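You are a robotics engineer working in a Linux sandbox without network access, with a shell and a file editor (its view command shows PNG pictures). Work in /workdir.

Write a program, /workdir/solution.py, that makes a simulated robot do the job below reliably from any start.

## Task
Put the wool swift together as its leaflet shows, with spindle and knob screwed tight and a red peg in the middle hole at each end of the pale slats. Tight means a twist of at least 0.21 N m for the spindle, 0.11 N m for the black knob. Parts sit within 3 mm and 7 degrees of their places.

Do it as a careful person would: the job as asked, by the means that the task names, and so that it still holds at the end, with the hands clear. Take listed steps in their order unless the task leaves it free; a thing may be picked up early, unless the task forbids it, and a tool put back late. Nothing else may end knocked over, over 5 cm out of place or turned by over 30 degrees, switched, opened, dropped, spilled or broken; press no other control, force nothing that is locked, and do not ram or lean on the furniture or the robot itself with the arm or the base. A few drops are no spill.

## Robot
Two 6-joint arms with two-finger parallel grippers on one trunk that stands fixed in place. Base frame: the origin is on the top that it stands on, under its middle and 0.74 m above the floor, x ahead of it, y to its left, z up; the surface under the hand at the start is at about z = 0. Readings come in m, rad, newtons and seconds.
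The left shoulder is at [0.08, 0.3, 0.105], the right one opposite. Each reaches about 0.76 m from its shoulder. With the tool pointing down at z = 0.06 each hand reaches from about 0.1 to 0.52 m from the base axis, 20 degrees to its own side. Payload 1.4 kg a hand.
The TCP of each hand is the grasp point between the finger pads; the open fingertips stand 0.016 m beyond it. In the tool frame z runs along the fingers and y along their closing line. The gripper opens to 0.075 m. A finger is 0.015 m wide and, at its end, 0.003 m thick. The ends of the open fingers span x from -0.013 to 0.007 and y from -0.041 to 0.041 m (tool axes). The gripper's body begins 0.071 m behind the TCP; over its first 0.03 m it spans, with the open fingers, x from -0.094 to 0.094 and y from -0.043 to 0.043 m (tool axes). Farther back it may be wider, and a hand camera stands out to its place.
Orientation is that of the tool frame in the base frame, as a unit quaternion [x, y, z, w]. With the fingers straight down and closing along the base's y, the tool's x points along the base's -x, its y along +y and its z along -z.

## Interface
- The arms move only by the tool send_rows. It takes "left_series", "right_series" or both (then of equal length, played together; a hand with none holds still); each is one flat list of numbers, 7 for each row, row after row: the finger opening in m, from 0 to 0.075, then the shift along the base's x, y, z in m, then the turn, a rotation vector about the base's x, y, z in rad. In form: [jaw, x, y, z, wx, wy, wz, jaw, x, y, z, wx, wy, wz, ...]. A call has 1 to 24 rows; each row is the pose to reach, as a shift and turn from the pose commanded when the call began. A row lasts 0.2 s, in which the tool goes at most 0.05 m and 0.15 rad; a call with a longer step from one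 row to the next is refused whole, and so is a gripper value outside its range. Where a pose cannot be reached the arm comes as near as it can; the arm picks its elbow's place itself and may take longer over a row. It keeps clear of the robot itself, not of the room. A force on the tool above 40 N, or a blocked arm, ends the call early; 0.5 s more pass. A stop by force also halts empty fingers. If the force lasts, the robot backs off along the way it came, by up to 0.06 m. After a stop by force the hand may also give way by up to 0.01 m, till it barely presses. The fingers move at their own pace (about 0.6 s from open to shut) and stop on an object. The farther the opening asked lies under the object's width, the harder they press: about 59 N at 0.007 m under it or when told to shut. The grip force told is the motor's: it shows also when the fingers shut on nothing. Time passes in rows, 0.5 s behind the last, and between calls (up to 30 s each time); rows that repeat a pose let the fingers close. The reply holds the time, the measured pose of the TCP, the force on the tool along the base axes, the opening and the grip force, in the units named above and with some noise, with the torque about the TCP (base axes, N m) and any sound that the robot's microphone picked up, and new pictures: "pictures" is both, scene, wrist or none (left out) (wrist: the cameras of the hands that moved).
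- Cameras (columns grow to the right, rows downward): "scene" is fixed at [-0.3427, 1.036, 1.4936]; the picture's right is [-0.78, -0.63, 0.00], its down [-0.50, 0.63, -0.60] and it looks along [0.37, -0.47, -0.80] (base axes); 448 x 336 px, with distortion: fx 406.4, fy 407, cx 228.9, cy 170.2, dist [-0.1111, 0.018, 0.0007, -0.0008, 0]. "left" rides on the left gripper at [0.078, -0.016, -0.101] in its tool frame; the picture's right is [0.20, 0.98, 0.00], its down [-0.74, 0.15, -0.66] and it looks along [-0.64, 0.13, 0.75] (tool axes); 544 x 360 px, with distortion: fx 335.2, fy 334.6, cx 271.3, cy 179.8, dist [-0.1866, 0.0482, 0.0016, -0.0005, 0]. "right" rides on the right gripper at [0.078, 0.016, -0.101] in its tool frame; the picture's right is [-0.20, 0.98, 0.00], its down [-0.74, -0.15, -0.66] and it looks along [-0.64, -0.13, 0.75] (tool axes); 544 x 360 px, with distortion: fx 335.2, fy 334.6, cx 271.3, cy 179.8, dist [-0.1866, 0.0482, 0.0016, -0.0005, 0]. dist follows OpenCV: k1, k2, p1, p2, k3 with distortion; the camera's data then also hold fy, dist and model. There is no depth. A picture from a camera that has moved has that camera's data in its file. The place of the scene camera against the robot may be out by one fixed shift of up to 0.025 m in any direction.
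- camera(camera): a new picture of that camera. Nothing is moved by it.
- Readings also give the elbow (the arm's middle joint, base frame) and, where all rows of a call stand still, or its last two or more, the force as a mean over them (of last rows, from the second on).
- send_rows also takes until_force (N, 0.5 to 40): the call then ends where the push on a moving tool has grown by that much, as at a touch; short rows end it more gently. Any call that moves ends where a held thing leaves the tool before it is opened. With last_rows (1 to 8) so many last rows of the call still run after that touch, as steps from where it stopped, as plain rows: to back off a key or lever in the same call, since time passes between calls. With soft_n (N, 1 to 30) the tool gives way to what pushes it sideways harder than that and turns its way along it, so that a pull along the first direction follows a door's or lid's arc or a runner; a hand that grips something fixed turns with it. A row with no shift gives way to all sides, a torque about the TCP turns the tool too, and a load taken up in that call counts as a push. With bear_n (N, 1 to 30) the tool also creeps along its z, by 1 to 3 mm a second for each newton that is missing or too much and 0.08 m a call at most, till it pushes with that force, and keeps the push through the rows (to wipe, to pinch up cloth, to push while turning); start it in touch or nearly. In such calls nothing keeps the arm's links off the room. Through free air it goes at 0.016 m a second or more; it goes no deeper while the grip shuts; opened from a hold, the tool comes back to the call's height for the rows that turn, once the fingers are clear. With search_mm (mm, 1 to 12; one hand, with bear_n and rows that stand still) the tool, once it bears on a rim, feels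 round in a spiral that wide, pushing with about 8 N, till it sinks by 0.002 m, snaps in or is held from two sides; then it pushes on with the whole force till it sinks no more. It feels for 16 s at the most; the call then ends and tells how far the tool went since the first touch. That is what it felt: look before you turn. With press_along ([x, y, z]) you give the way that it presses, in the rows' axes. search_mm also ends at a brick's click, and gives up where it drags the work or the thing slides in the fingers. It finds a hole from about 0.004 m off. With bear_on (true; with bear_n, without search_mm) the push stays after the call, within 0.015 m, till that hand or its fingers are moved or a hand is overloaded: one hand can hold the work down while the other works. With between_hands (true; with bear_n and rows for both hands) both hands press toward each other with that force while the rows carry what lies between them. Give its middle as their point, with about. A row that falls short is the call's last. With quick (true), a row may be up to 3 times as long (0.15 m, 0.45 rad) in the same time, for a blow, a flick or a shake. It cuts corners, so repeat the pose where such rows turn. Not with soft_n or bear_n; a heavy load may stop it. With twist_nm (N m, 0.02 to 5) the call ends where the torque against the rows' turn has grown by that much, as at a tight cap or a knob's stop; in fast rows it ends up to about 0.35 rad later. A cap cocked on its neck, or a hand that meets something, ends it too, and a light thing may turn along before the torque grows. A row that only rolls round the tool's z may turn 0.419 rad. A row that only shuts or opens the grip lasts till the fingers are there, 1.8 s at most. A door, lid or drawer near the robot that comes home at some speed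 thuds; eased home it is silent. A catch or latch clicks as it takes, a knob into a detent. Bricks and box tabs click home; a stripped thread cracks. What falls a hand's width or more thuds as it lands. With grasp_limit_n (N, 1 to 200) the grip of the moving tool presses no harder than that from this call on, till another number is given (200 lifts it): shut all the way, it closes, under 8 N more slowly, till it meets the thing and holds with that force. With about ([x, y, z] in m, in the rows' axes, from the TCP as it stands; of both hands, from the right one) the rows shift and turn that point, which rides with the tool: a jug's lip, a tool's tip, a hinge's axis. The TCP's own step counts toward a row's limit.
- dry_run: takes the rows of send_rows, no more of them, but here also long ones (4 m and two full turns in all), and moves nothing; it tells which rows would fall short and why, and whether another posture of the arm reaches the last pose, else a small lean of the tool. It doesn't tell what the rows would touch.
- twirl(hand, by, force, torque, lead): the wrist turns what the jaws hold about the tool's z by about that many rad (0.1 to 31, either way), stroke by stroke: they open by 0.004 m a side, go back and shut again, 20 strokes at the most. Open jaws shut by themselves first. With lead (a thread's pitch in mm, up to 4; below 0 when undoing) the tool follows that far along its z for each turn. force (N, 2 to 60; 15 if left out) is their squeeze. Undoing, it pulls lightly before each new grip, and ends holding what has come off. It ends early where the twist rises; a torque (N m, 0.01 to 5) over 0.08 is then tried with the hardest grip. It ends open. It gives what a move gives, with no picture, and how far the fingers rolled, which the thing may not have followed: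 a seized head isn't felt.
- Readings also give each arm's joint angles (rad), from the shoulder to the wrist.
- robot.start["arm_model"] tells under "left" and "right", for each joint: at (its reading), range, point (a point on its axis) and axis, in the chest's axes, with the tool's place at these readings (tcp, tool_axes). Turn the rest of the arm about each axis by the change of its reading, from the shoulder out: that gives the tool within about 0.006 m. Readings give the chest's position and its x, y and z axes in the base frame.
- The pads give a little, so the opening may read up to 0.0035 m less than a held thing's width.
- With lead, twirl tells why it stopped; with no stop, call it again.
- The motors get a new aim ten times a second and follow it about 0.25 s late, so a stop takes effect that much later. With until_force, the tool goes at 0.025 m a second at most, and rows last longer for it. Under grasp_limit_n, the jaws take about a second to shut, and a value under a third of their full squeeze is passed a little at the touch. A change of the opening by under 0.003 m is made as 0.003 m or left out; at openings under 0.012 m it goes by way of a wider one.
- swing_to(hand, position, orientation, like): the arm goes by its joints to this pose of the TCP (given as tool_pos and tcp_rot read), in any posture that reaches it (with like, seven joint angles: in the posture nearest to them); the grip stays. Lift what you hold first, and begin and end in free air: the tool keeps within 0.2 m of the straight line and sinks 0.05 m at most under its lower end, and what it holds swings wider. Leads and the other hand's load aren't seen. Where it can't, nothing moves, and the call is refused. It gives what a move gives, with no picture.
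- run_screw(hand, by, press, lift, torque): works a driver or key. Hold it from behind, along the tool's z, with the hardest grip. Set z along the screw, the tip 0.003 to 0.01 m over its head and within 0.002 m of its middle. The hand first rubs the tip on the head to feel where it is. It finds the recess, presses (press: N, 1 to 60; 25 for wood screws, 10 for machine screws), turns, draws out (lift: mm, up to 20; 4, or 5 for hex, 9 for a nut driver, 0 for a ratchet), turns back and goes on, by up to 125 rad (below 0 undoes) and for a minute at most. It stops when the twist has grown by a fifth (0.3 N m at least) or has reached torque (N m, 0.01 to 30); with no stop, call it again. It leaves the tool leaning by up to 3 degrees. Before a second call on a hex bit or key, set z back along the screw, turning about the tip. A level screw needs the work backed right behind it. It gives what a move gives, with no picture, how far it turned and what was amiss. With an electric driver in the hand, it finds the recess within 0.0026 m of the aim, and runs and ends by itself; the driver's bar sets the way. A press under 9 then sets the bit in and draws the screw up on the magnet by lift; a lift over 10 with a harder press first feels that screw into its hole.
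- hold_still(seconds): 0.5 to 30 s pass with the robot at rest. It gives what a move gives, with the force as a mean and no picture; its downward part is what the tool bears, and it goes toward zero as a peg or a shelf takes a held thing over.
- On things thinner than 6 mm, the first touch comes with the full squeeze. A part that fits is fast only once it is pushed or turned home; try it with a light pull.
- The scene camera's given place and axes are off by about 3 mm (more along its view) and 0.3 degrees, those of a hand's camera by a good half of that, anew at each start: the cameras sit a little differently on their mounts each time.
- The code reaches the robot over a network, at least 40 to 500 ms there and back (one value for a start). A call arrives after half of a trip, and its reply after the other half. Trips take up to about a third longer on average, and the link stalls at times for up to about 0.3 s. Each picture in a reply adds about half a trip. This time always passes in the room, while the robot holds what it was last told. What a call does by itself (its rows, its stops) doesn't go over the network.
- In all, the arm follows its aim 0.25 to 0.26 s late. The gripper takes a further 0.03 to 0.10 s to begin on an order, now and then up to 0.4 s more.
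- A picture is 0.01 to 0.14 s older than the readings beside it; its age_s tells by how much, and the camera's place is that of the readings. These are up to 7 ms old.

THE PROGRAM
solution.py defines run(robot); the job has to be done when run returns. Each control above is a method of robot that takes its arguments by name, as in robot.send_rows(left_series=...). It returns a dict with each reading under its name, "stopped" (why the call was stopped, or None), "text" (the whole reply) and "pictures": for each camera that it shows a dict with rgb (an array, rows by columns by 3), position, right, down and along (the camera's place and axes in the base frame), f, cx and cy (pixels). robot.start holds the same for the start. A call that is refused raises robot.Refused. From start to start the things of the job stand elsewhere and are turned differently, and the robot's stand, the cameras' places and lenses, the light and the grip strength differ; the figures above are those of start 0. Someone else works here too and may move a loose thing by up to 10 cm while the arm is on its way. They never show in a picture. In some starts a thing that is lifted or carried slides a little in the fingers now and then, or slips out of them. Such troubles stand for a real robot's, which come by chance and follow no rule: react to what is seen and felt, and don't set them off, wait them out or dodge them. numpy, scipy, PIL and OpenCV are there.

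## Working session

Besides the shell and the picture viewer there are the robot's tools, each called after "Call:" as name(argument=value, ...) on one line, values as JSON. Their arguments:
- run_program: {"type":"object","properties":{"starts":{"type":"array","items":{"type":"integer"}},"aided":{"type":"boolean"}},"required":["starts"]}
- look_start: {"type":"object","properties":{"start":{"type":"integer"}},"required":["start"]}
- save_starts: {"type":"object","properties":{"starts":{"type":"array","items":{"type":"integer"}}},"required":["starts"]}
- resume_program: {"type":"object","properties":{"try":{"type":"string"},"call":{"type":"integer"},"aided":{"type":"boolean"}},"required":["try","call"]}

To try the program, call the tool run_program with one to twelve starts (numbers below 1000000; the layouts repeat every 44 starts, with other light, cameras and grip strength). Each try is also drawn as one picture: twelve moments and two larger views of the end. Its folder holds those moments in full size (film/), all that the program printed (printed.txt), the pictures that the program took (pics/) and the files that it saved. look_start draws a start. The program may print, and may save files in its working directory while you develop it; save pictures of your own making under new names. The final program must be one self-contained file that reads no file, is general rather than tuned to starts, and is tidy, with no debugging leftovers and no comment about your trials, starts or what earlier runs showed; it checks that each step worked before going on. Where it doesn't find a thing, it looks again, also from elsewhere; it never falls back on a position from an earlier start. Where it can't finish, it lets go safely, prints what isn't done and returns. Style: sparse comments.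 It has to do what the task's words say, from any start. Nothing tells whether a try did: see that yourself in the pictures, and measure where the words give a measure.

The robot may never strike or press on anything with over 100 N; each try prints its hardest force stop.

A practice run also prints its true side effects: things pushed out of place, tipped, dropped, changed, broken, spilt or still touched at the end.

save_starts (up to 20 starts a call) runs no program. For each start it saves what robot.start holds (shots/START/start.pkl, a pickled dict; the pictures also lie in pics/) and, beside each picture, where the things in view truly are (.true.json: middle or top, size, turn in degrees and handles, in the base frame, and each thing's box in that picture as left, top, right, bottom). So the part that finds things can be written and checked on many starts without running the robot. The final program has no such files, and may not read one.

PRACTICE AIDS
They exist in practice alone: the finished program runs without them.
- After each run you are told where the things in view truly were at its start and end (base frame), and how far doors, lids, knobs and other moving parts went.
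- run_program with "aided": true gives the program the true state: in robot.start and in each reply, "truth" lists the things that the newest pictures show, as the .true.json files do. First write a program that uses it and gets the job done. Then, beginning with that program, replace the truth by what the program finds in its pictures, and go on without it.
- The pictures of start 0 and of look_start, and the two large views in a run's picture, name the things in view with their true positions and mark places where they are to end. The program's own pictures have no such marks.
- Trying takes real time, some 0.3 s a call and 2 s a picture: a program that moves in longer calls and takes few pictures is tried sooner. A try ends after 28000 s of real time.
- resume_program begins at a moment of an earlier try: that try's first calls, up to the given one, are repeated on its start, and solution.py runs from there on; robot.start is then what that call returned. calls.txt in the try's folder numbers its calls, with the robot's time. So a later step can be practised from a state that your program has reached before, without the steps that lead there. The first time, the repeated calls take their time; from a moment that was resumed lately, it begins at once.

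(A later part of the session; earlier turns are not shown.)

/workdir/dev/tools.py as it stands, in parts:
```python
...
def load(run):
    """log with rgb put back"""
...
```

View /workdir/tmp/a.png

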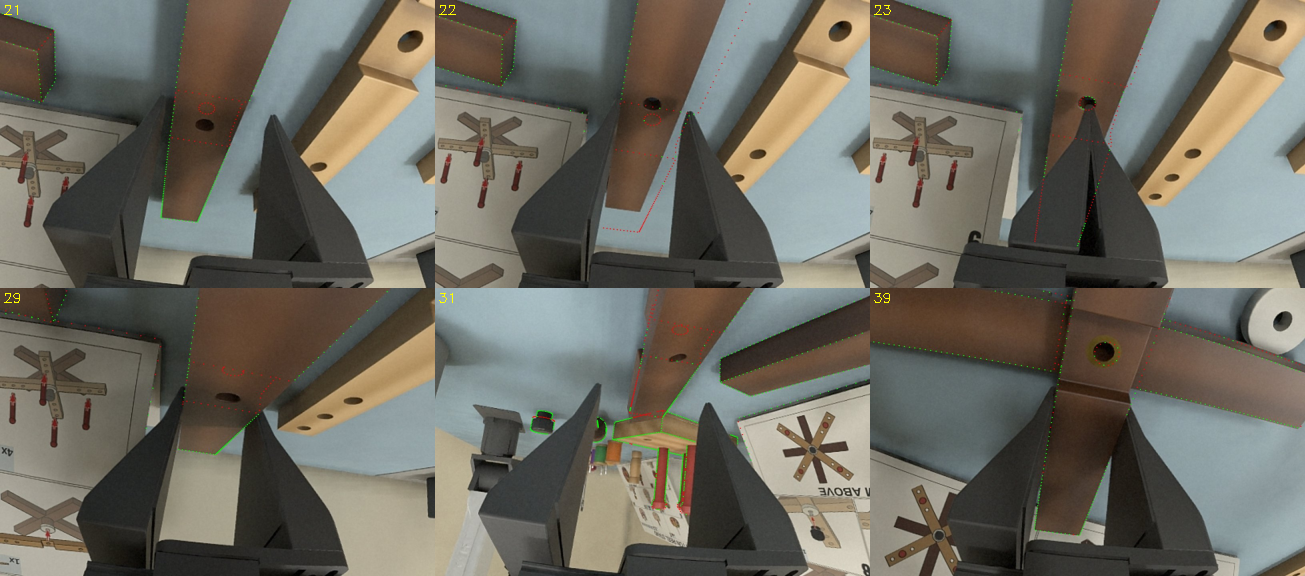

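```bash
cd /workdir && python3 -c "
import pickle
L=pickle.load(open('runs/023_start21/log.pkl','rb'))
print([ (n,list(r.keys())) for n,k,r in L if n=='camera'][0])
for i in range(58,65): print(i,L[i][0],L[i][2].get('time_s'),L[i][2].get('left_finger_gap'),L[i][2].get('left_grasp_force'))
for i in range(47,52): print(i,L[i][0],L[i][2].get('time_s'),L[i][2].get('left_finger_gap'),L[i][2].get('left_grasp_force'))
"; ./dbg 023_start1 | grep -v -e ' sink' -e ' settle' -e ' v[0-9]* [lr] ' -e 'CHECKP'| cut -c1-170 | awk '$1<330' | grep -v -e ' align ' -e ' seen '
```

```text
('camera', ['stopped', 'text', 'taken', 'pictures'])
58 send_rows 121.5 0.054 0.3
59 send_rows 122.5 0.0336 52.1
60 send_rows 124.1 0.0338 0.0
61 camera None None None
62 camera None None None
63 send_rows 126.1 0.0 36.9
64 hold_still 127.2 0.0 37.0
47 send_rows 100.7 0.06 0.1
48 send_rows 102.2 0.0366 52.0
49 send_rows 103.8 0.0 0.1
50 hold_still 104.9 0.0 40.2
51 send_rows 105.9 0.02 0.1
/workdir/runs/023_start1
 21 30 DONE survey
 21 30 bas[298,124,0] cro[287,395,0] upp[345,597,0] spi[328,-110,11] kno[239,-182,0] dis[187,-4,0] dis[184,-153,0] peg[379,-150,10] peg[390,-91,10] peg[435,-160,10] peg[4
 21 30 site [222.5 100. ] 30.0
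 21 30 fetch base slat 0.5008 inf
 21 30 hold left [33. 0. 18.5] 0.0 0.054
 29 75 grip 0.0336 0.034
 40 93 DONE base slat
 40 93 bas[223,101,0] cro[287,395,0] upp[345,597,0] spi[328,-110,11] kno[239,-182,0] dis[186,-4,0] dis[184,-153,0] peg[379,-150,10] peg[390,-91,10] peg[435,-160,10] peg[4
 40 93 fetch cross slat 0.1797 inf
 40 93 hold left [33. 0. 18.5] 0.0 0.054
 46 102 grip 0.0334 0.034
 51 114 watch right 1.7185 [ 0.52 0.73 -0.44] 0.3408
 64 133 entry [-0.3 -1.2 5. ] [-0.5 1.7 0. ]
 70 139 placed cross slat [0.46 0.65 0.48] 0.5004 -90.3045
 70 139 DONE cross slat
 70 139 bas[225,102,0] upp[345,596,0] spi[327,-111,11] kno[239,-182,0] dis[187,-4,0] dis[183,-154,0] peg[378,-150,10] peg[389,-91,10] peg[434,-161,10] peg[445,-102,10] bl
 70 139 fetch spindle 1.0033 inf
 70 139 hold right [-2.07 0. 64.69] 0.3 0.03
 80 158 grip 0.0086 0.01
 87 172 watch left 1.42 [ 0.09 -0.89 -0.44] 0.3004
 98 186 entry [ 0.72 0.51 11.42] [-0.4 -2.2 -0.1]
103 196 start thread 14
105 203 TROUBLE the right hand cannot reach that far
110 216 stroke 3.1 [0.09 0.19 4.98] [4.28 0.47 6.07] [225.56 98.51] -150.3384
114 226 turned 3.1074 [0.03 0.16 0.08] [ 2.9 -2.3 1.7]
117 230 stroke 3.1 [0.2 0.11 4.21] [ 3.26 1.52 -1.17] [222.83 97.7 ] -150.1219
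121 242 turned 3.108 [-0.01 0.19 0.08] [ 1.8 -1.8 -0.1]
124 246 stroke 3.1 [0.09 0.05 3.26] [ 2.92 2.41 -0.3 ] [218.87 96.14] -149.8816
128 257 turned 3.1081 [-0.03 0.26 0.05] [ 2.4 -1. 1.8]
131 261 stroke 3.1 [ 0.22 -0.71 2.51] [ 2.52 3.12 -0.57] [216.62 94.54] -150.1323
135 273 turned 3.1004 [-0.03 0.22 0.09] [2. 0.3 0.7]
138 277 stroke 3.1 [ 0.25 -0.85 1.82] [0.9 1.69 0.49] [214.66 92.99] -149.8721
141 286 turned 3.096 [0.01 0.19 0.08] [ 0.9 -2.5 1.2]
144 290 stroke 3.1 [ 0.19 -0.42 1.01] [ 1.99 0.21 -0.15] [212.58 92.65] -150.4443
147 299 < send_rows stopped in row 12 (left hand): the torque grew by the amount asked; the commanded pose is now the measured one stopped in row 12 (left hand): the torq
147 299 turned 0.7697 [-0.12 0.12 -0.1 ] [0.8 1. 2.2]
148 300 tighten 0.04 0.0244 0.04 13.8
149 301 tighten 0.08 0.0593 0.06 14.8
150 302 tighten 0.12 0.1034 0.03 14.7
151 303 tighten 0.16 0.1374 0.08 13.5
152 304 tighten 0.2 0.1819 0.07 13.4
153 306 tighten 0.24 0.2176 0.08 14.6
154 307 tighten 0.28 0.2567 0.03 13.0
155 308 tighten 0.32 0.2959 0.08 13.9
156 309 tighten 0.36 0.3425 0.09 14.7
157 310 tighten 0.4 0.3754 0.05 14.4
158 311 tighten 0.44 0.4178 0.01 12.8
159 312 tighten 0.48 0.4606 0.08 14.8
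160 313 tighten 0.52 0.4972 0.13 14.5
161 314 tighten 0.56 0.5411 0.09 11.8
162 315 tighten 0.6 0.5748 0.07 13.9
163 316 tighten 0.64 0.6175 0.09 13.9
164 318 tighten 0.68 0.6591 0.07 12.0
165 319 tighten 0.72 0.7011 0.06 14.0
166 320 tighten 0.76 0.7373 0.05 14.3
167 321 tighten 0.8 0.7818 0.05 12.1
168 322 tighten 0.84 0.8164 0.1 11.3
169 323 tighten 0.88 0.8607 0.08 13.1
173 328 stroke 3.1 [ 0.23 -0.22 0.81] [ 1.3 -0.78 -1.51] [212.36 92.21] -150.4405
177 348 turned 3.0903 [-0.02 -0.01 0.07] [ 1.9 -2.6 0.2]
180 352 stroke 3.1 [ 0.28 -0.15 0.09] [-1.06 -3.58 0.49] [211.52 94.23] -151.2594
184 367 turned 3.0865 [0.03 0.16 0.14] [ 2.8 -2.2 1.5]
187 371 stroke 3.1 [ 0.33 -0.04 -0.43] [-0.41 -1.06 -0.6 ] [211.1 94.63] -151.1501
189 375 < send_rows stopped in row 4 (left hand): the torque grew by the amount asked; the commanded pose is now the measured one stopped in row 4 (left hand): the torque
189 375 turned 0.1244 [-0.2 -0.37 -0.09] [-0.1 -0.5 1.9]
190 376 tighten 0.04 0.0081 0.09 14.9
191 377 tighten 0.08 0.0404 0.14 15.0
192 378 tighten 0.12 0.0796 0.17 16.3
193 379 tighten 0.16 0.1182 0.1 14.4
194 380 tighten 0.2 0.1597 0.12 15.5
195 381 tighten 0.24 0.2044 0.15 15.2
196 382 tighten 0.28 0.2408 0.17 13.9
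197 384 tighten 0.32 0.2703 0.12 15.4
198 385 tighten 0.36 0.3209 0.16 14.9
199 386 tighten 0.4 0.3543 0.16 14.8
200 387 tighten 0.44 0.3919 0.21 13.5
201 388 tighten 0.48 0.4255 0.21 14.5
202 389 tighten 0.52 0.4595 0.21 15.4
203 390 tighten 0.56 0.5059 0.28 14.4
204 391 tighten 0.6 0.5414 0.35 14.4
205 392 tighten 0.64 0.577 0.42 13.9
206 393 tighten 0.68 0.6047 0.46 15.0
207 394 tighten 0.72 0.6393 0.52 14.5
208 396 tighten 0.76 0.6712 0.58 14.6
212 402 watch left 1.0848 [ 0.65 -0.08 -0.75] 0.2403
213 402 placed spindle [0.56 0.02 0.52] 0.8755 84.9394
213 402 DONE spindle
213 402 bas[211,94,0] upp[345,595,0] kno[239,-185,0] dis[187,-4,0] dis[183,-154,0] peg[379,-151,9] peg[389,-92,9] peg[435,-162,9] peg[446,-102,9] blo[383,-121,0] lea[494,
213 402 fetch disc 0.2029 inf
213 402 hold left [-2.38 0. 18.06] 0.2 0.06
219 412 grip 0.0382 0.04
225 424 watch right 1.8608 [-0.15 0.89 -0.44] 0.3
231 432 entry [-0.38 -0.31 44.68] [-1.8 1.3 -1.1]
241 446 placed disc [ 0.13 -0.04 -0.01] 0.3837 168.6895
241 446 DONE disc
241 446 bas[212,94,0] upp[345,595,0] kno[238,-184,0] dis[184,-154,0] peg[379,-151,10] peg[390,-92,9] peg[435,-162,9] peg[446,-102,9] blo[383,-121,0] lea[495,101,0]
243 455 watch right 4.1 [ 0.61 0.25 -0.75] 0.3427
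247 467 watch left 1.2246 [ 0.29 -0.74 -0.61] 0.342
251 478 watch right 1.1761 [ 0.61 -0.25 -0.75] 0.3385
255 490 watch left 1.3128 [-0.31 -0.73 -0.61] 0.3437
257 494 watch left 4.1395 [ 0.26 -0.6 -0.75] 0.3409
262 511 watch left 1.4068 [-0.14 -0.89 -0.44] 0.3435
264 518 watch left 1.1748 [ 0.52 0.41 -0.75] 0.3349
267 527 watch right 1.1222 [ 0.61 -0.25 -0.75] 0.342
271 538 watch right 1.7128 [-0.12 0.79 -0.61] 0.344
274 547 watch right 1.3156 [-0.09 -0.65 -0.75] 0.3373
277 555 watch left 1.1329 [ 0.65 0.09 -0.75] 0.3407
281 570 watch right 1.5774 [-0.15 0.89 -0.44] 0.3948
282 570 located lower pale slat [229.26 519.43 -0. ]
282 570 fetch lower pale slat 0.4089 inf
282 570 hold left [30.91 0. 19.29] 0.2 0.054
292 592 grip 0.0338 0.034
298 608 watch right 3.8736 [-0.15 0.89 -0.44] 0.3435
307 619 entry [ 0.42 0.28 38.11] [-1.1 1.8 -1.8]
317 632 placed lower pale slat [-0.73 -0.71 0.31] 0.1916 -134.7368
317 632 DONE lower pale slat
317 632 bas[212,94,0] upp[346,596,0] kno[239,-184,0] dis[184,-154,0] peg[378,-151,10] peg[390,-92,9] peg[434,-162,9] peg[446,-103,9] blo[383,-121,0] lea[496,101,0]
317 632 fetch upper pale slat 0.2973 inf
317 632 hold left [30.91 0. 19.29] 0.2 0.054
326 653 grip 0.0336 0.034
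329 659 < send_rows stopped in row 10 (left hand): the held thing left the tool; the commanded pose is now the measured one stopped in row 10 (left hand): the held thing 
329 659 TROUBLE stopped in row 10 (left hand): the held thing left the tool; the commanded pose is now the measured one
```

```bash
cd /workdir && ls && wc -l src/*.py dev/*.py && cat mk.py && ls runs | tail -20
```

```text
bak
dbg
dev
mk.py
pics
runs
shots
solution.py
src
start0
tmp
vw
   100 src/01_math.py
    73 src/02_kin.py
   188 src/03_shapes.py
   205 src/04_vision.py
   313 src/05_world.py
   158 src/06_find.py
   201 src/07_plan.py
   164 src/07z_site.py
   137 src/08_motion.py
   388 src/09_skills.py
   228 src/10_task.py
    83 dev/base0.py
  2172 dev/core.py
     2 dev/full.py
    61 dev/harness.py
    23 dev/tools.py
   130 dev/vis0.py
    18 dev/x1.py
    15 dev/x2.py
    10 dev/x3.py
     9 dev/xlib.py
  4678 total
#!/usr/bin/env python3
import glob,sys
parts=[open(f).read().strip('\n') for f in sorted(glob.glob('/workdir/src/*.py'))]
core='\n\n\n'.join(parts)+'\n'
open('/workdir/dev/core.py','w').write(core)
if len(sys.argv)>1:
    extra='' if sys.argv[1]=='final' else ''.join('\n\n'+open(f).read() for f in sys.argv[1:])
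    open('/workdir/solution.py','w').write(core+extra)
010_start3
010_start38
010_start40
010_start9
011_start3
012_start3
013_start3
014_start3
015_start3
016_start3
017_start3
018_start3
019_start3
020_start3
021_start3
022_start3
023_start1
023_start21
023_start3
023_start8
```

```bash
cd /workdir && cat src/01_math.py src/02_kin.py src/03_shapes.py
```

```text
"""Assembles the wool swift. Lengths are in m, poses are 4 x 4 matrices in the base frame."""
import copy
import functools
import itertools
from collections import namedtuple

import cv2
import numpy as np
from numpy.linalg import norm
from scipy import ndimage
from scipy.linalg import block_diag
from scipy.spatial import ConvexHull
from scipy.spatial.transform import Rotation

X, Y, Z = np.eye(3)
MM = 0.001
DEG = np.pi / 180


class Trouble(Exception):
    """A step could not be done as planned."""


class Blocked(Trouble):
    """There is no free way to a pose."""


class Stopped(Trouble):
    """A move ended before its goal."""


# ---------------------------------------------------------------- geometry

def turn(v):
    return cv2.Rodrigues(np.array(v, float))[0]


def rotvec(R):
    return Rotation.from_matrix(R).as_rotvec()


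def pose(p=(0, 0, 0), R=np.eye(3)):
    T = np.eye(4)
    T[:3, :3], T[:3, 3] = R, p
    return T


def flat(x, y, yaw=0.0, z=0.0):
    return pose((x, y, z), turn(Z * yaw))


def inv(T):
    return pose(-T[:3, :3].T @ T[:3, 3], T[:3, :3].T)


def apply(T, P):
    return np.asarray(P) @ T[:3, :3].T + T[:3, 3]


def twist(v):
    return pose(v[:3], turn(v[3:]))


def untwist(T):
    return np.r_[T[:3, 3], rotvec(T[:3, :3])]


def adjoint(T):
    A = np.zeros((6, 6))
    A[:3, :3] = A[3:, 3:] = T[:3, :3]
    A[:3, 3:] = np.cross(T[:3, 3], T[:3, :3].T).T
    return A


def raised(T, dz):
    return pose(Z * dz) @ T


def heading(T, axis=0):
    return np.arctan2(T[1, axis], T[0, axis])


def wrap(a, period=2 * np.pi):
    return (a + period / 2) % period - period / 2


def unit(v):
    return v / (norm(v, axis=-1, keepdims=True) + 1e-12)


def between(a, b):
    """The shortest rotation that takes direction a to b."""
    w = np.cross(a, b)
    return turn(unit(w) * np.arctan2(norm(w), a @ b))


def spread(shift, angle):
    """Standard deviations of a pose, given in mm and degrees."""
    return np.r_[np.ones(3) * shift * MM, np.ones(3) * angle * DEG]


# ---------------------------------------------------------------- arm kinematics
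# Joints: azimuth, shoulder, elbow, wrist pitch, wrist swing, roll. All zero is the
# upper arm upright, the forearm level and the tool pointing down.

SIDES = {"left": 1, "right": -1}
AXES = np.array([Z, Y, Y, Y, X, Z])
LINKS = np.array([(0.02, 0, 0.045), (0, 0, 0.264), (0.245, 0, 0.06), (0, 0, -0.074),
                  (0, 0, 0), (-0.044, 0, -0.1663)])
DOWN = np.diag([-1.0, 1, -1])
LOW = np.array([-2.58, -1.535, -1.535, -3.106, -1.535, -2.059])
HIGH = np.array([2.58, 2.059, 1.483, -0.035, 1.535, 2.059])


def foot(side):
    return np.array([0.06, 0.3 * side, 0.06])


def frames(side, q):
    """The frames before each joint and of the tool, for one or many postures."""
    q = np.asarray(q)
    F = np.zeros(q.shape[:-1] + (7, 4, 4))
    F[..., 0, :, :] = pose(foot(side))
    for i in range(6):
        K = np.cross(np.eye(3), AXES[i])
        a = q[..., i, None, None]
        R = F[..., i, :3, :3] @ (np.eye(3) + np.sin(a) * K + (1 - np.cos(a)) * (K @ K))
        F[..., i + 1, :3, :3] = R @ DOWN if i == 5 else R
        F[..., i + 1, :3, 3] = F[..., i, :3, 3] + R @ LINKS[i]
    F[..., 3, 3] = 1
    return F


def forward(side, q):
    return frames(side, q)[..., 6, :, :]


def inverse(side, T):
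    """The posture for one or many tool poses; not a number where there is none."""
    R = T[..., :3, :3] @ DOWN
    w = T[..., :3, 3] - R @ LINKS[5] - foot(side)
    azimuth = np.arctan2(w[..., 1], w[..., 0])
    c, s = np.cos(azimuth)[..., None], np.sin(azimuth)[..., None]
    ahead, across = c * R[..., 0, :] + s * R[..., 1, :], c * R[..., 1, :] - s * R[..., 0, :]
    pitch = np.arctan2(ahead[..., 2], R[..., 2, 2])
    r = np.hypot(w[..., 0], w[..., 1]) - 0.02 + 0.074 * np.sin(pitch)
    z = w[..., 2] - 0.045 + 0.074 * np.cos(pitch)
    d, upper, fore = np.hypot(r, z), 0.264, norm(LINKS[2])
    with np.errstate(invalid="ignore"):
        shoulder = np.arctan2(r, z) - np.arccos((d * d + upper ** 2 - fore ** 2) / (2 * d * upper))
    slope = np.arctan2(r - upper * np.sin(shoulder), z - upper * np.cos(shoulder))
    slope = slope - np.arctan2(0.245, 0.06)
    return np.stack([azimuth, shoulder, slope - shoulder, pitch - slope,
                     -np.arcsin(np.clip(across[..., 2], -1, 1)),
                     np.arctan2(across[..., 0], across[..., 1])], -1)


def leeway(q):
    """How far the nearest joint is from its end."""
    return np.nan_to_num(np.minimum(q - LOW, HIGH - q), nan=-9).min(-1)


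def jacobian(side, q, point):
    """Motion of a point on the tool, and its turn, for each joint."""
    F = frames(side, q)[:6]
    axes = np.einsum("nij,nj->ni", F[:, :3, :3], AXES)
    return np.c_[np.cross(axes, point - F[:, :3, 3]), axes].T


def downward(yaw, pitch=0.0):
    """Tool axes: closing across the heading yaw, the fingers leaning along it by pitch."""
    return turn(Z * yaw) @ turn(-Y * pitch) @ DOWN

# ---------------------------------------------------------------- shapes (given in mm)

AROUND = np.array([turn(Z * a) @ X for a in np.arange(12) * np.pi / 6])


class Shape:
    """Edges to look for, and a bulk of rounded boxes: middle, half size, corner radius."""

    def __init__(self, colour, boxes):
        self.colour, self.boxes = colour, np.array(boxes, float).reshape(-1, 7) * MM
        # An edge sample: point, tangent, both face normals, sharp, in the part's colour, faceted.
        self.edges, self.flanks = np.zeros((0, 15)), np.zeros((0, 6))
        self.rests = [np.eye(4)]
        self.solids, balls = np.zeros((len(self.boxes), 14, 4)), [np.zeros((0, 4))]
        for planes, (middle, half, (r,)) in zip(self.solids, (np.split(b, [3, 6]) for b in self.boxes)):
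            planes[:, :3] = np.vstack([AROUND, Z, -Z])
            reach = np.r_[abs(AROUND) @ (half - r) + 0.966 * r, half[2], half[2]]
            planes[:, 3] = -reach - planes[:, :3] @ middle
            size = half.min()
            if r > size:
                grid = np.vstack([AROUND * (r - size), (0, 0, 0)])
            else:
                grid = np.array(list(itertools.product(*(
                    np.linspace(size - h, h - size, min(1 + int(1.5 * (h - size) / size + 0.9), 15))
                    for h in half))))
            balls.append(np.c_[grid + middle, np.full(len(grid), size)])
        self.balls = np.vstack(balls)

    def add(self, *columns):
        n = len(columns[0])
        rows = np.hstack([np.broadcast_to(c, (n, 3)) for c in columns])
        self.edges = np.vstack([self.edges, rows * np.r_[MM, MM, MM, np.ones(12)]])

    def line(self, a, b, n1, n2, step=3):
        n = max(1, round(norm(b - a) / step))
        self.add(a + np.outer((np.arange(n) + 0.5) / n, b - a), unit(b - a), n1, n2, (1, 1, 0))

    def ring(self, x, y, z, r, n1, n2, flags=(1, 1, 0)):
        a = np.linspace(0, 2 * np.pi, max(16, int(3 * r)), endpoint=False)
        out = np.c_[np.cos(a), np.sin(a), 0 * a]
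        self.add(out * r + (x, y, z), np.cross(Z, out), out * n1[0] + Z * n1[1],
                 out * n2[0] + Z * n2[1], flags)

    def hole(self, x, y, z, r, up=1):
        self.ring(x, y, z, r, (0, up), (0, up))

    def prism(self, section, half_width, step=3):
        """The edges of an outline in x and z, counterclockwise, drawn out along y."""
        corners = np.array([(x, 0, z) for x, z in section], float)
        sides = np.roll(corners, -1, 0) - corners
        normals = unit(np.cross(Y, sides))
        for i, (a, side) in enumerate(zip(corners, sides)):
            for y in (-Y, Y):
                self.line(a + y * half_width, a + side + y * half_width, normals[i], y, step)
            if side @ normals[i - 1] < 0:
                self.line(a - Y * half_width, a + Y * half_width, normals[i - 1], normals[i], step)
        return self

    def placed(self, T):
        return [(inv(T @ pose(box[:3])), box[3:6], box[6]) for box in self.boxes]

    def outline(self, eye):
        """The edge samples that face the eye, and which of them lie on the silhouette."""
        rows = [self.edges]
        r, z, nr, nz, tinted, faceted = self.flanks.T
        c = (nr * r - nz * (eye[2] - z)) / (nr * np.hypot(*eye[:2]) + 1e-12)
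        for way in (-1, 1):
            a = np.arctan2(eye[1], eye[0]) + way * np.arccos(np.clip(c, -1, 1))
            out = np.c_[np.cos(a), np.sin(a), 0 * a]
            normal = out * nr[:, None] + np.outer(nz, Z)
            rows.append(np.c_[out * r[:, None] + np.outer(z, Z), np.outer(nr, Z) - out * nz[:, None],
                              normal, normal, 0 * a, tinted, faceted][abs(c) < 0.95])
        E = np.vstack(rows)
        sight = unit(eye - E[:, :3])
        a, b = (sight * E[:, 6:9]).sum(1), (sight * E[:, 9:12]).sum(1)
        rim = (a * b < 0) | (np.arange(len(E)) >= len(self.edges))
        keep = np.where(E[:, 12] > 0, np.maximum(a, b) > 0.08, rim)
        return E[keep], rim[keep]


def clearance(points, boxes, radii=0.0, limit=9.0):
    """The distance from balls to the nearest box, up to a limit; a box is its inverse pose, half size and radius."""
    P = np.ascontiguousarray(points.reshape(-1, 3).T, np.float32)
    radii = np.broadcast_to(radii, points.shape[:-1]).astype(np.float32).ravel()
    nearest, low, high = np.full(len(radii), limit, np.float32), P - radii - limit, P + radii + limit
    for Ti, half, r in boxes:
        middle, size = -Ti[:3, 3] @ Ti[:3, :3], half @ abs(Ti[:3, :3])
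        i = np.flatnonzero(((low < np.float32(middle + size)[:, None]) & (high > np.float32(middle - size)[:, None])).all(0))
        if len(i):
            x, y, z = abs(Ti[:3, :3] @ P[:, i] + Ti[:3, 3:]) - (half - (r, r, 0))[:, None]
            d = np.sqrt(np.maximum(x, 0) ** 2 + np.maximum(y, 0) ** 2) + np.minimum(np.maximum(x, y), 0) - r
            d = np.sqrt(np.maximum(d, 0) ** 2 + np.maximum(z, 0) ** 2) + np.minimum(np.maximum(d, z), 0)
            nearest[i] = np.minimum(nearest[i], d - radii[i])
    return nearest.reshape(points.shape[:-1])


def slat(colour, length, notch_up, bore, holes=()):
    h, n = length / 2, 17.6
    low = 0 if notch_up else 9
    shape = Shape(colour, [(s * (h + n) / 2, 0, 9, (h - n) / 2, 17, 9, 0) for s in (-1, 1)]
                  + [(0, 0, low + 4.5, n, 17, 4.5, 0)])
    section = [(-h, 0), (h, 0), (h, 18), (n, 18), (n, 9), (-n, 9), (-n, 18), (-h, 18)]
    shape.prism(section if notch_up else [(x, 18 - z) for x, z in section[::-1]], 17)
    shape.hole(0, 0, low + 9, bore / 2)
    for x in holes:
        shape.hole(x, 0, 18, 5.5)
        shape.hole(-x, 0, 18, 5.5)
    return shape


def turned(colour, profile, barrels, steel=0, faceted=99):
    """A round part from its profile (radius, height) and barrels (radius, bottom, top)."""
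    shape = Shape(colour, [(0, 0, (a + b) / 2, r, r, (b - a) / 2, r) for r, a, b in barrels])
    points = np.array(profile, float)
    steps = np.diff(points, axis=0)
    normals = unit(steps[:, ::-1] * (1, -1))
    for i in range(1, len(steps)):
        r, z = points[i]
        flags = (r > steel, r > faceted)
        if steps[i] @ normals[i - 1] < 0:
            shape.ring(0, 0, z, r, normals[i - 1], normals[i], (normals[i] @ normals[i - 1] < 0.5, *flags))
        n = round(steps[i, 1] / 2)
        rows = [(*(points[i] + steps[i] * (k + 0.5) / n) * MM, *normals[i], *flags) for k in range(n)]
        shape.flanks = np.vstack([shape.flanks] + rows)
    return shape


def fingers(gap):
    """The edges of the fingers that their own camera sees."""
    shape = Shape("black", [])
    for s in (-1, 1):
        pad, tip, neck, root, knee, heel = (np.array(
            [(6.23, 1.7, 15.63), (6.23, 2.8, 15.63), (6.23, 7.6, -11.67), (6.23, 21.47, -45),
             (-23, 1.06, -1), (-42.54, 1.06, -30)]) + Y * gap / MM / 2) * (1, s, 1)
        shape.line(pad, (pad + tip) / 2, X, Z, 0.2)
        shape.line(tip + 0.06 * (neck - tip), neck, X, Y * s, 1.5)
        shape.line(neck, root, X, Y * s, 1.5)
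        shape.line(knee, heel, -Y * s, -X, 1.5)
    return shape


def hand_solids(gap):
    """What the gripper hides from its own camera."""
    tip = [(7, 0, 17), (-5, 0, 17), (7, 3.7, 17)]
    neck = [(7, 8.4, -11), (-31, 0, -11), (7, 0, -11), (-31, 5, -11)]
    root = [(7, 24.5, -50), (7, 25, -70), (7, 0, -70), (-65, 0, -62), (-65, 15, -62), (-65, 0, -70)]
    lumps = [(np.array(lump) * MM + Y * gap / 2) * (1, s, 1)
             for s in (-1, 1) for lump in (tip + neck, neck + root)]
    lumps.append(np.array(list(itertools.product((-90, 8), (-65, 65), (-61, -90)))) * MM)
    return np.array([np.resize(np.unique(ConvexHull(lump).equations.round(6), axis=0), (14, 4))
                     for lump in lumps])


BASE = slat("dark", 280, True, 8.3)
CROSS = slat("dark", 280, False, 10)
LOWER = slat("pale", 340, True, 11, (90, 122, 154))
UPPER = slat("pale", 340, False, 11, (90, 122, 154))
SPINDLE = turned("dark", [(0, 0), (2.8, 0), (4, 1.2), (4, 15), (15.3, 15), (16.3, 16), (16.3, 40), (15.3, 41),
                          (5, 41), (5, 77), (4, 78), (4, 86.8), (2.8, 88), (0, 88)],
                 [(4, 0, 15), (16.3, 15, 41), (5, 41, 78), (4, 78, 88)], steel=6, faceted=15)
DISC = turned("white", [(0, 0), (20, 0), (20, 9), (0, 9)], [(20, 0, 9)])
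DISC.hole(0, 0, 9, 5.5)
KNOB = turned("black", [(0, 0), (11, 0), (11, 10), (15.7, 10), (15.7, 26.5), (14.2, 28), (0, 28)],
              [(11, 0, 10), (15.7, 10, 26.5)], faceted=14)
PEG = turned("red", [(0, 0), (4, 0), (5, 1), (5, 16), (8, 16), (8, 96), (11, 101), (11, 106), (7, 110), (0, 110)],
             [(5, 0, 16), (8, 16, 110), (11, 101, 106)])
BLOCK = Shape("pale", [(0, 0, 13, 80, 52, 13, 0)]).prism([(-80, 0), (80, 0), (80, 26), (-80, 26)], 52)
BLOCK_PEGS = [flat(x * MM, y * MM, 0, 10 * MM) for x in (1.5, 58.5) for y in (-30, 30)]
BLOCK_SPINDLE = flat(-56 * MM, 0, 0, 11 * MM)
LEAFLET = Shape("white", [(70, 0, 148.5, 70, 210, 148.5, 0)])
for ends, outward in (([(0, -210, 0), (0, 210, 0)], -Z), ([(0, -210, 297), (0, 210, 297)], Z),
                      ([(0, -210, 0), (0, -210, 297)], -Y), ([(0, 210, 0), (0, 210, 297)], Y)):
    LEAFLET.line(*np.array(ends, float), -X, unit(X + 0.2 * outward), 8)


def lying(height, middle, slope=0.0):
    return pose(Z * height * MM, turn(Y * (np.pi / 2 - slope))) @ pose(-Z * middle * MM)


LEAFLET.rests = [pose(R=turn(Y * 26.8 * DEG))]
SPINDLE.rests = [lying(16, 28)]
PEG.rests = [lying(9.6, 62, 0.035)]

UPPER_ARM = Shape(None, [(0, 0, -110, 40, 45, 150, 30)])
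FOREARM = Shape(None, [(-125, 0, -5, 165, 42, 45, 0)])
HAND = Shape(None, [(-44, 0, -150, 45, 45, 70, 45), (0, 0, -90, 96, 65, 30, 0), (-25, 0, -25, 35, 55, 42, 0)])
STAND = Shape(None, [(0, 0, 40, 60, 60, 40, 60), (-15, 0, 400, 45, 45, 400, 45)]
              + [box for y in (-300, 300) for box in ((60, y, 6, 37, 101, 6, 0), (62, y, 70, 50, 50, 70, 50))])
```

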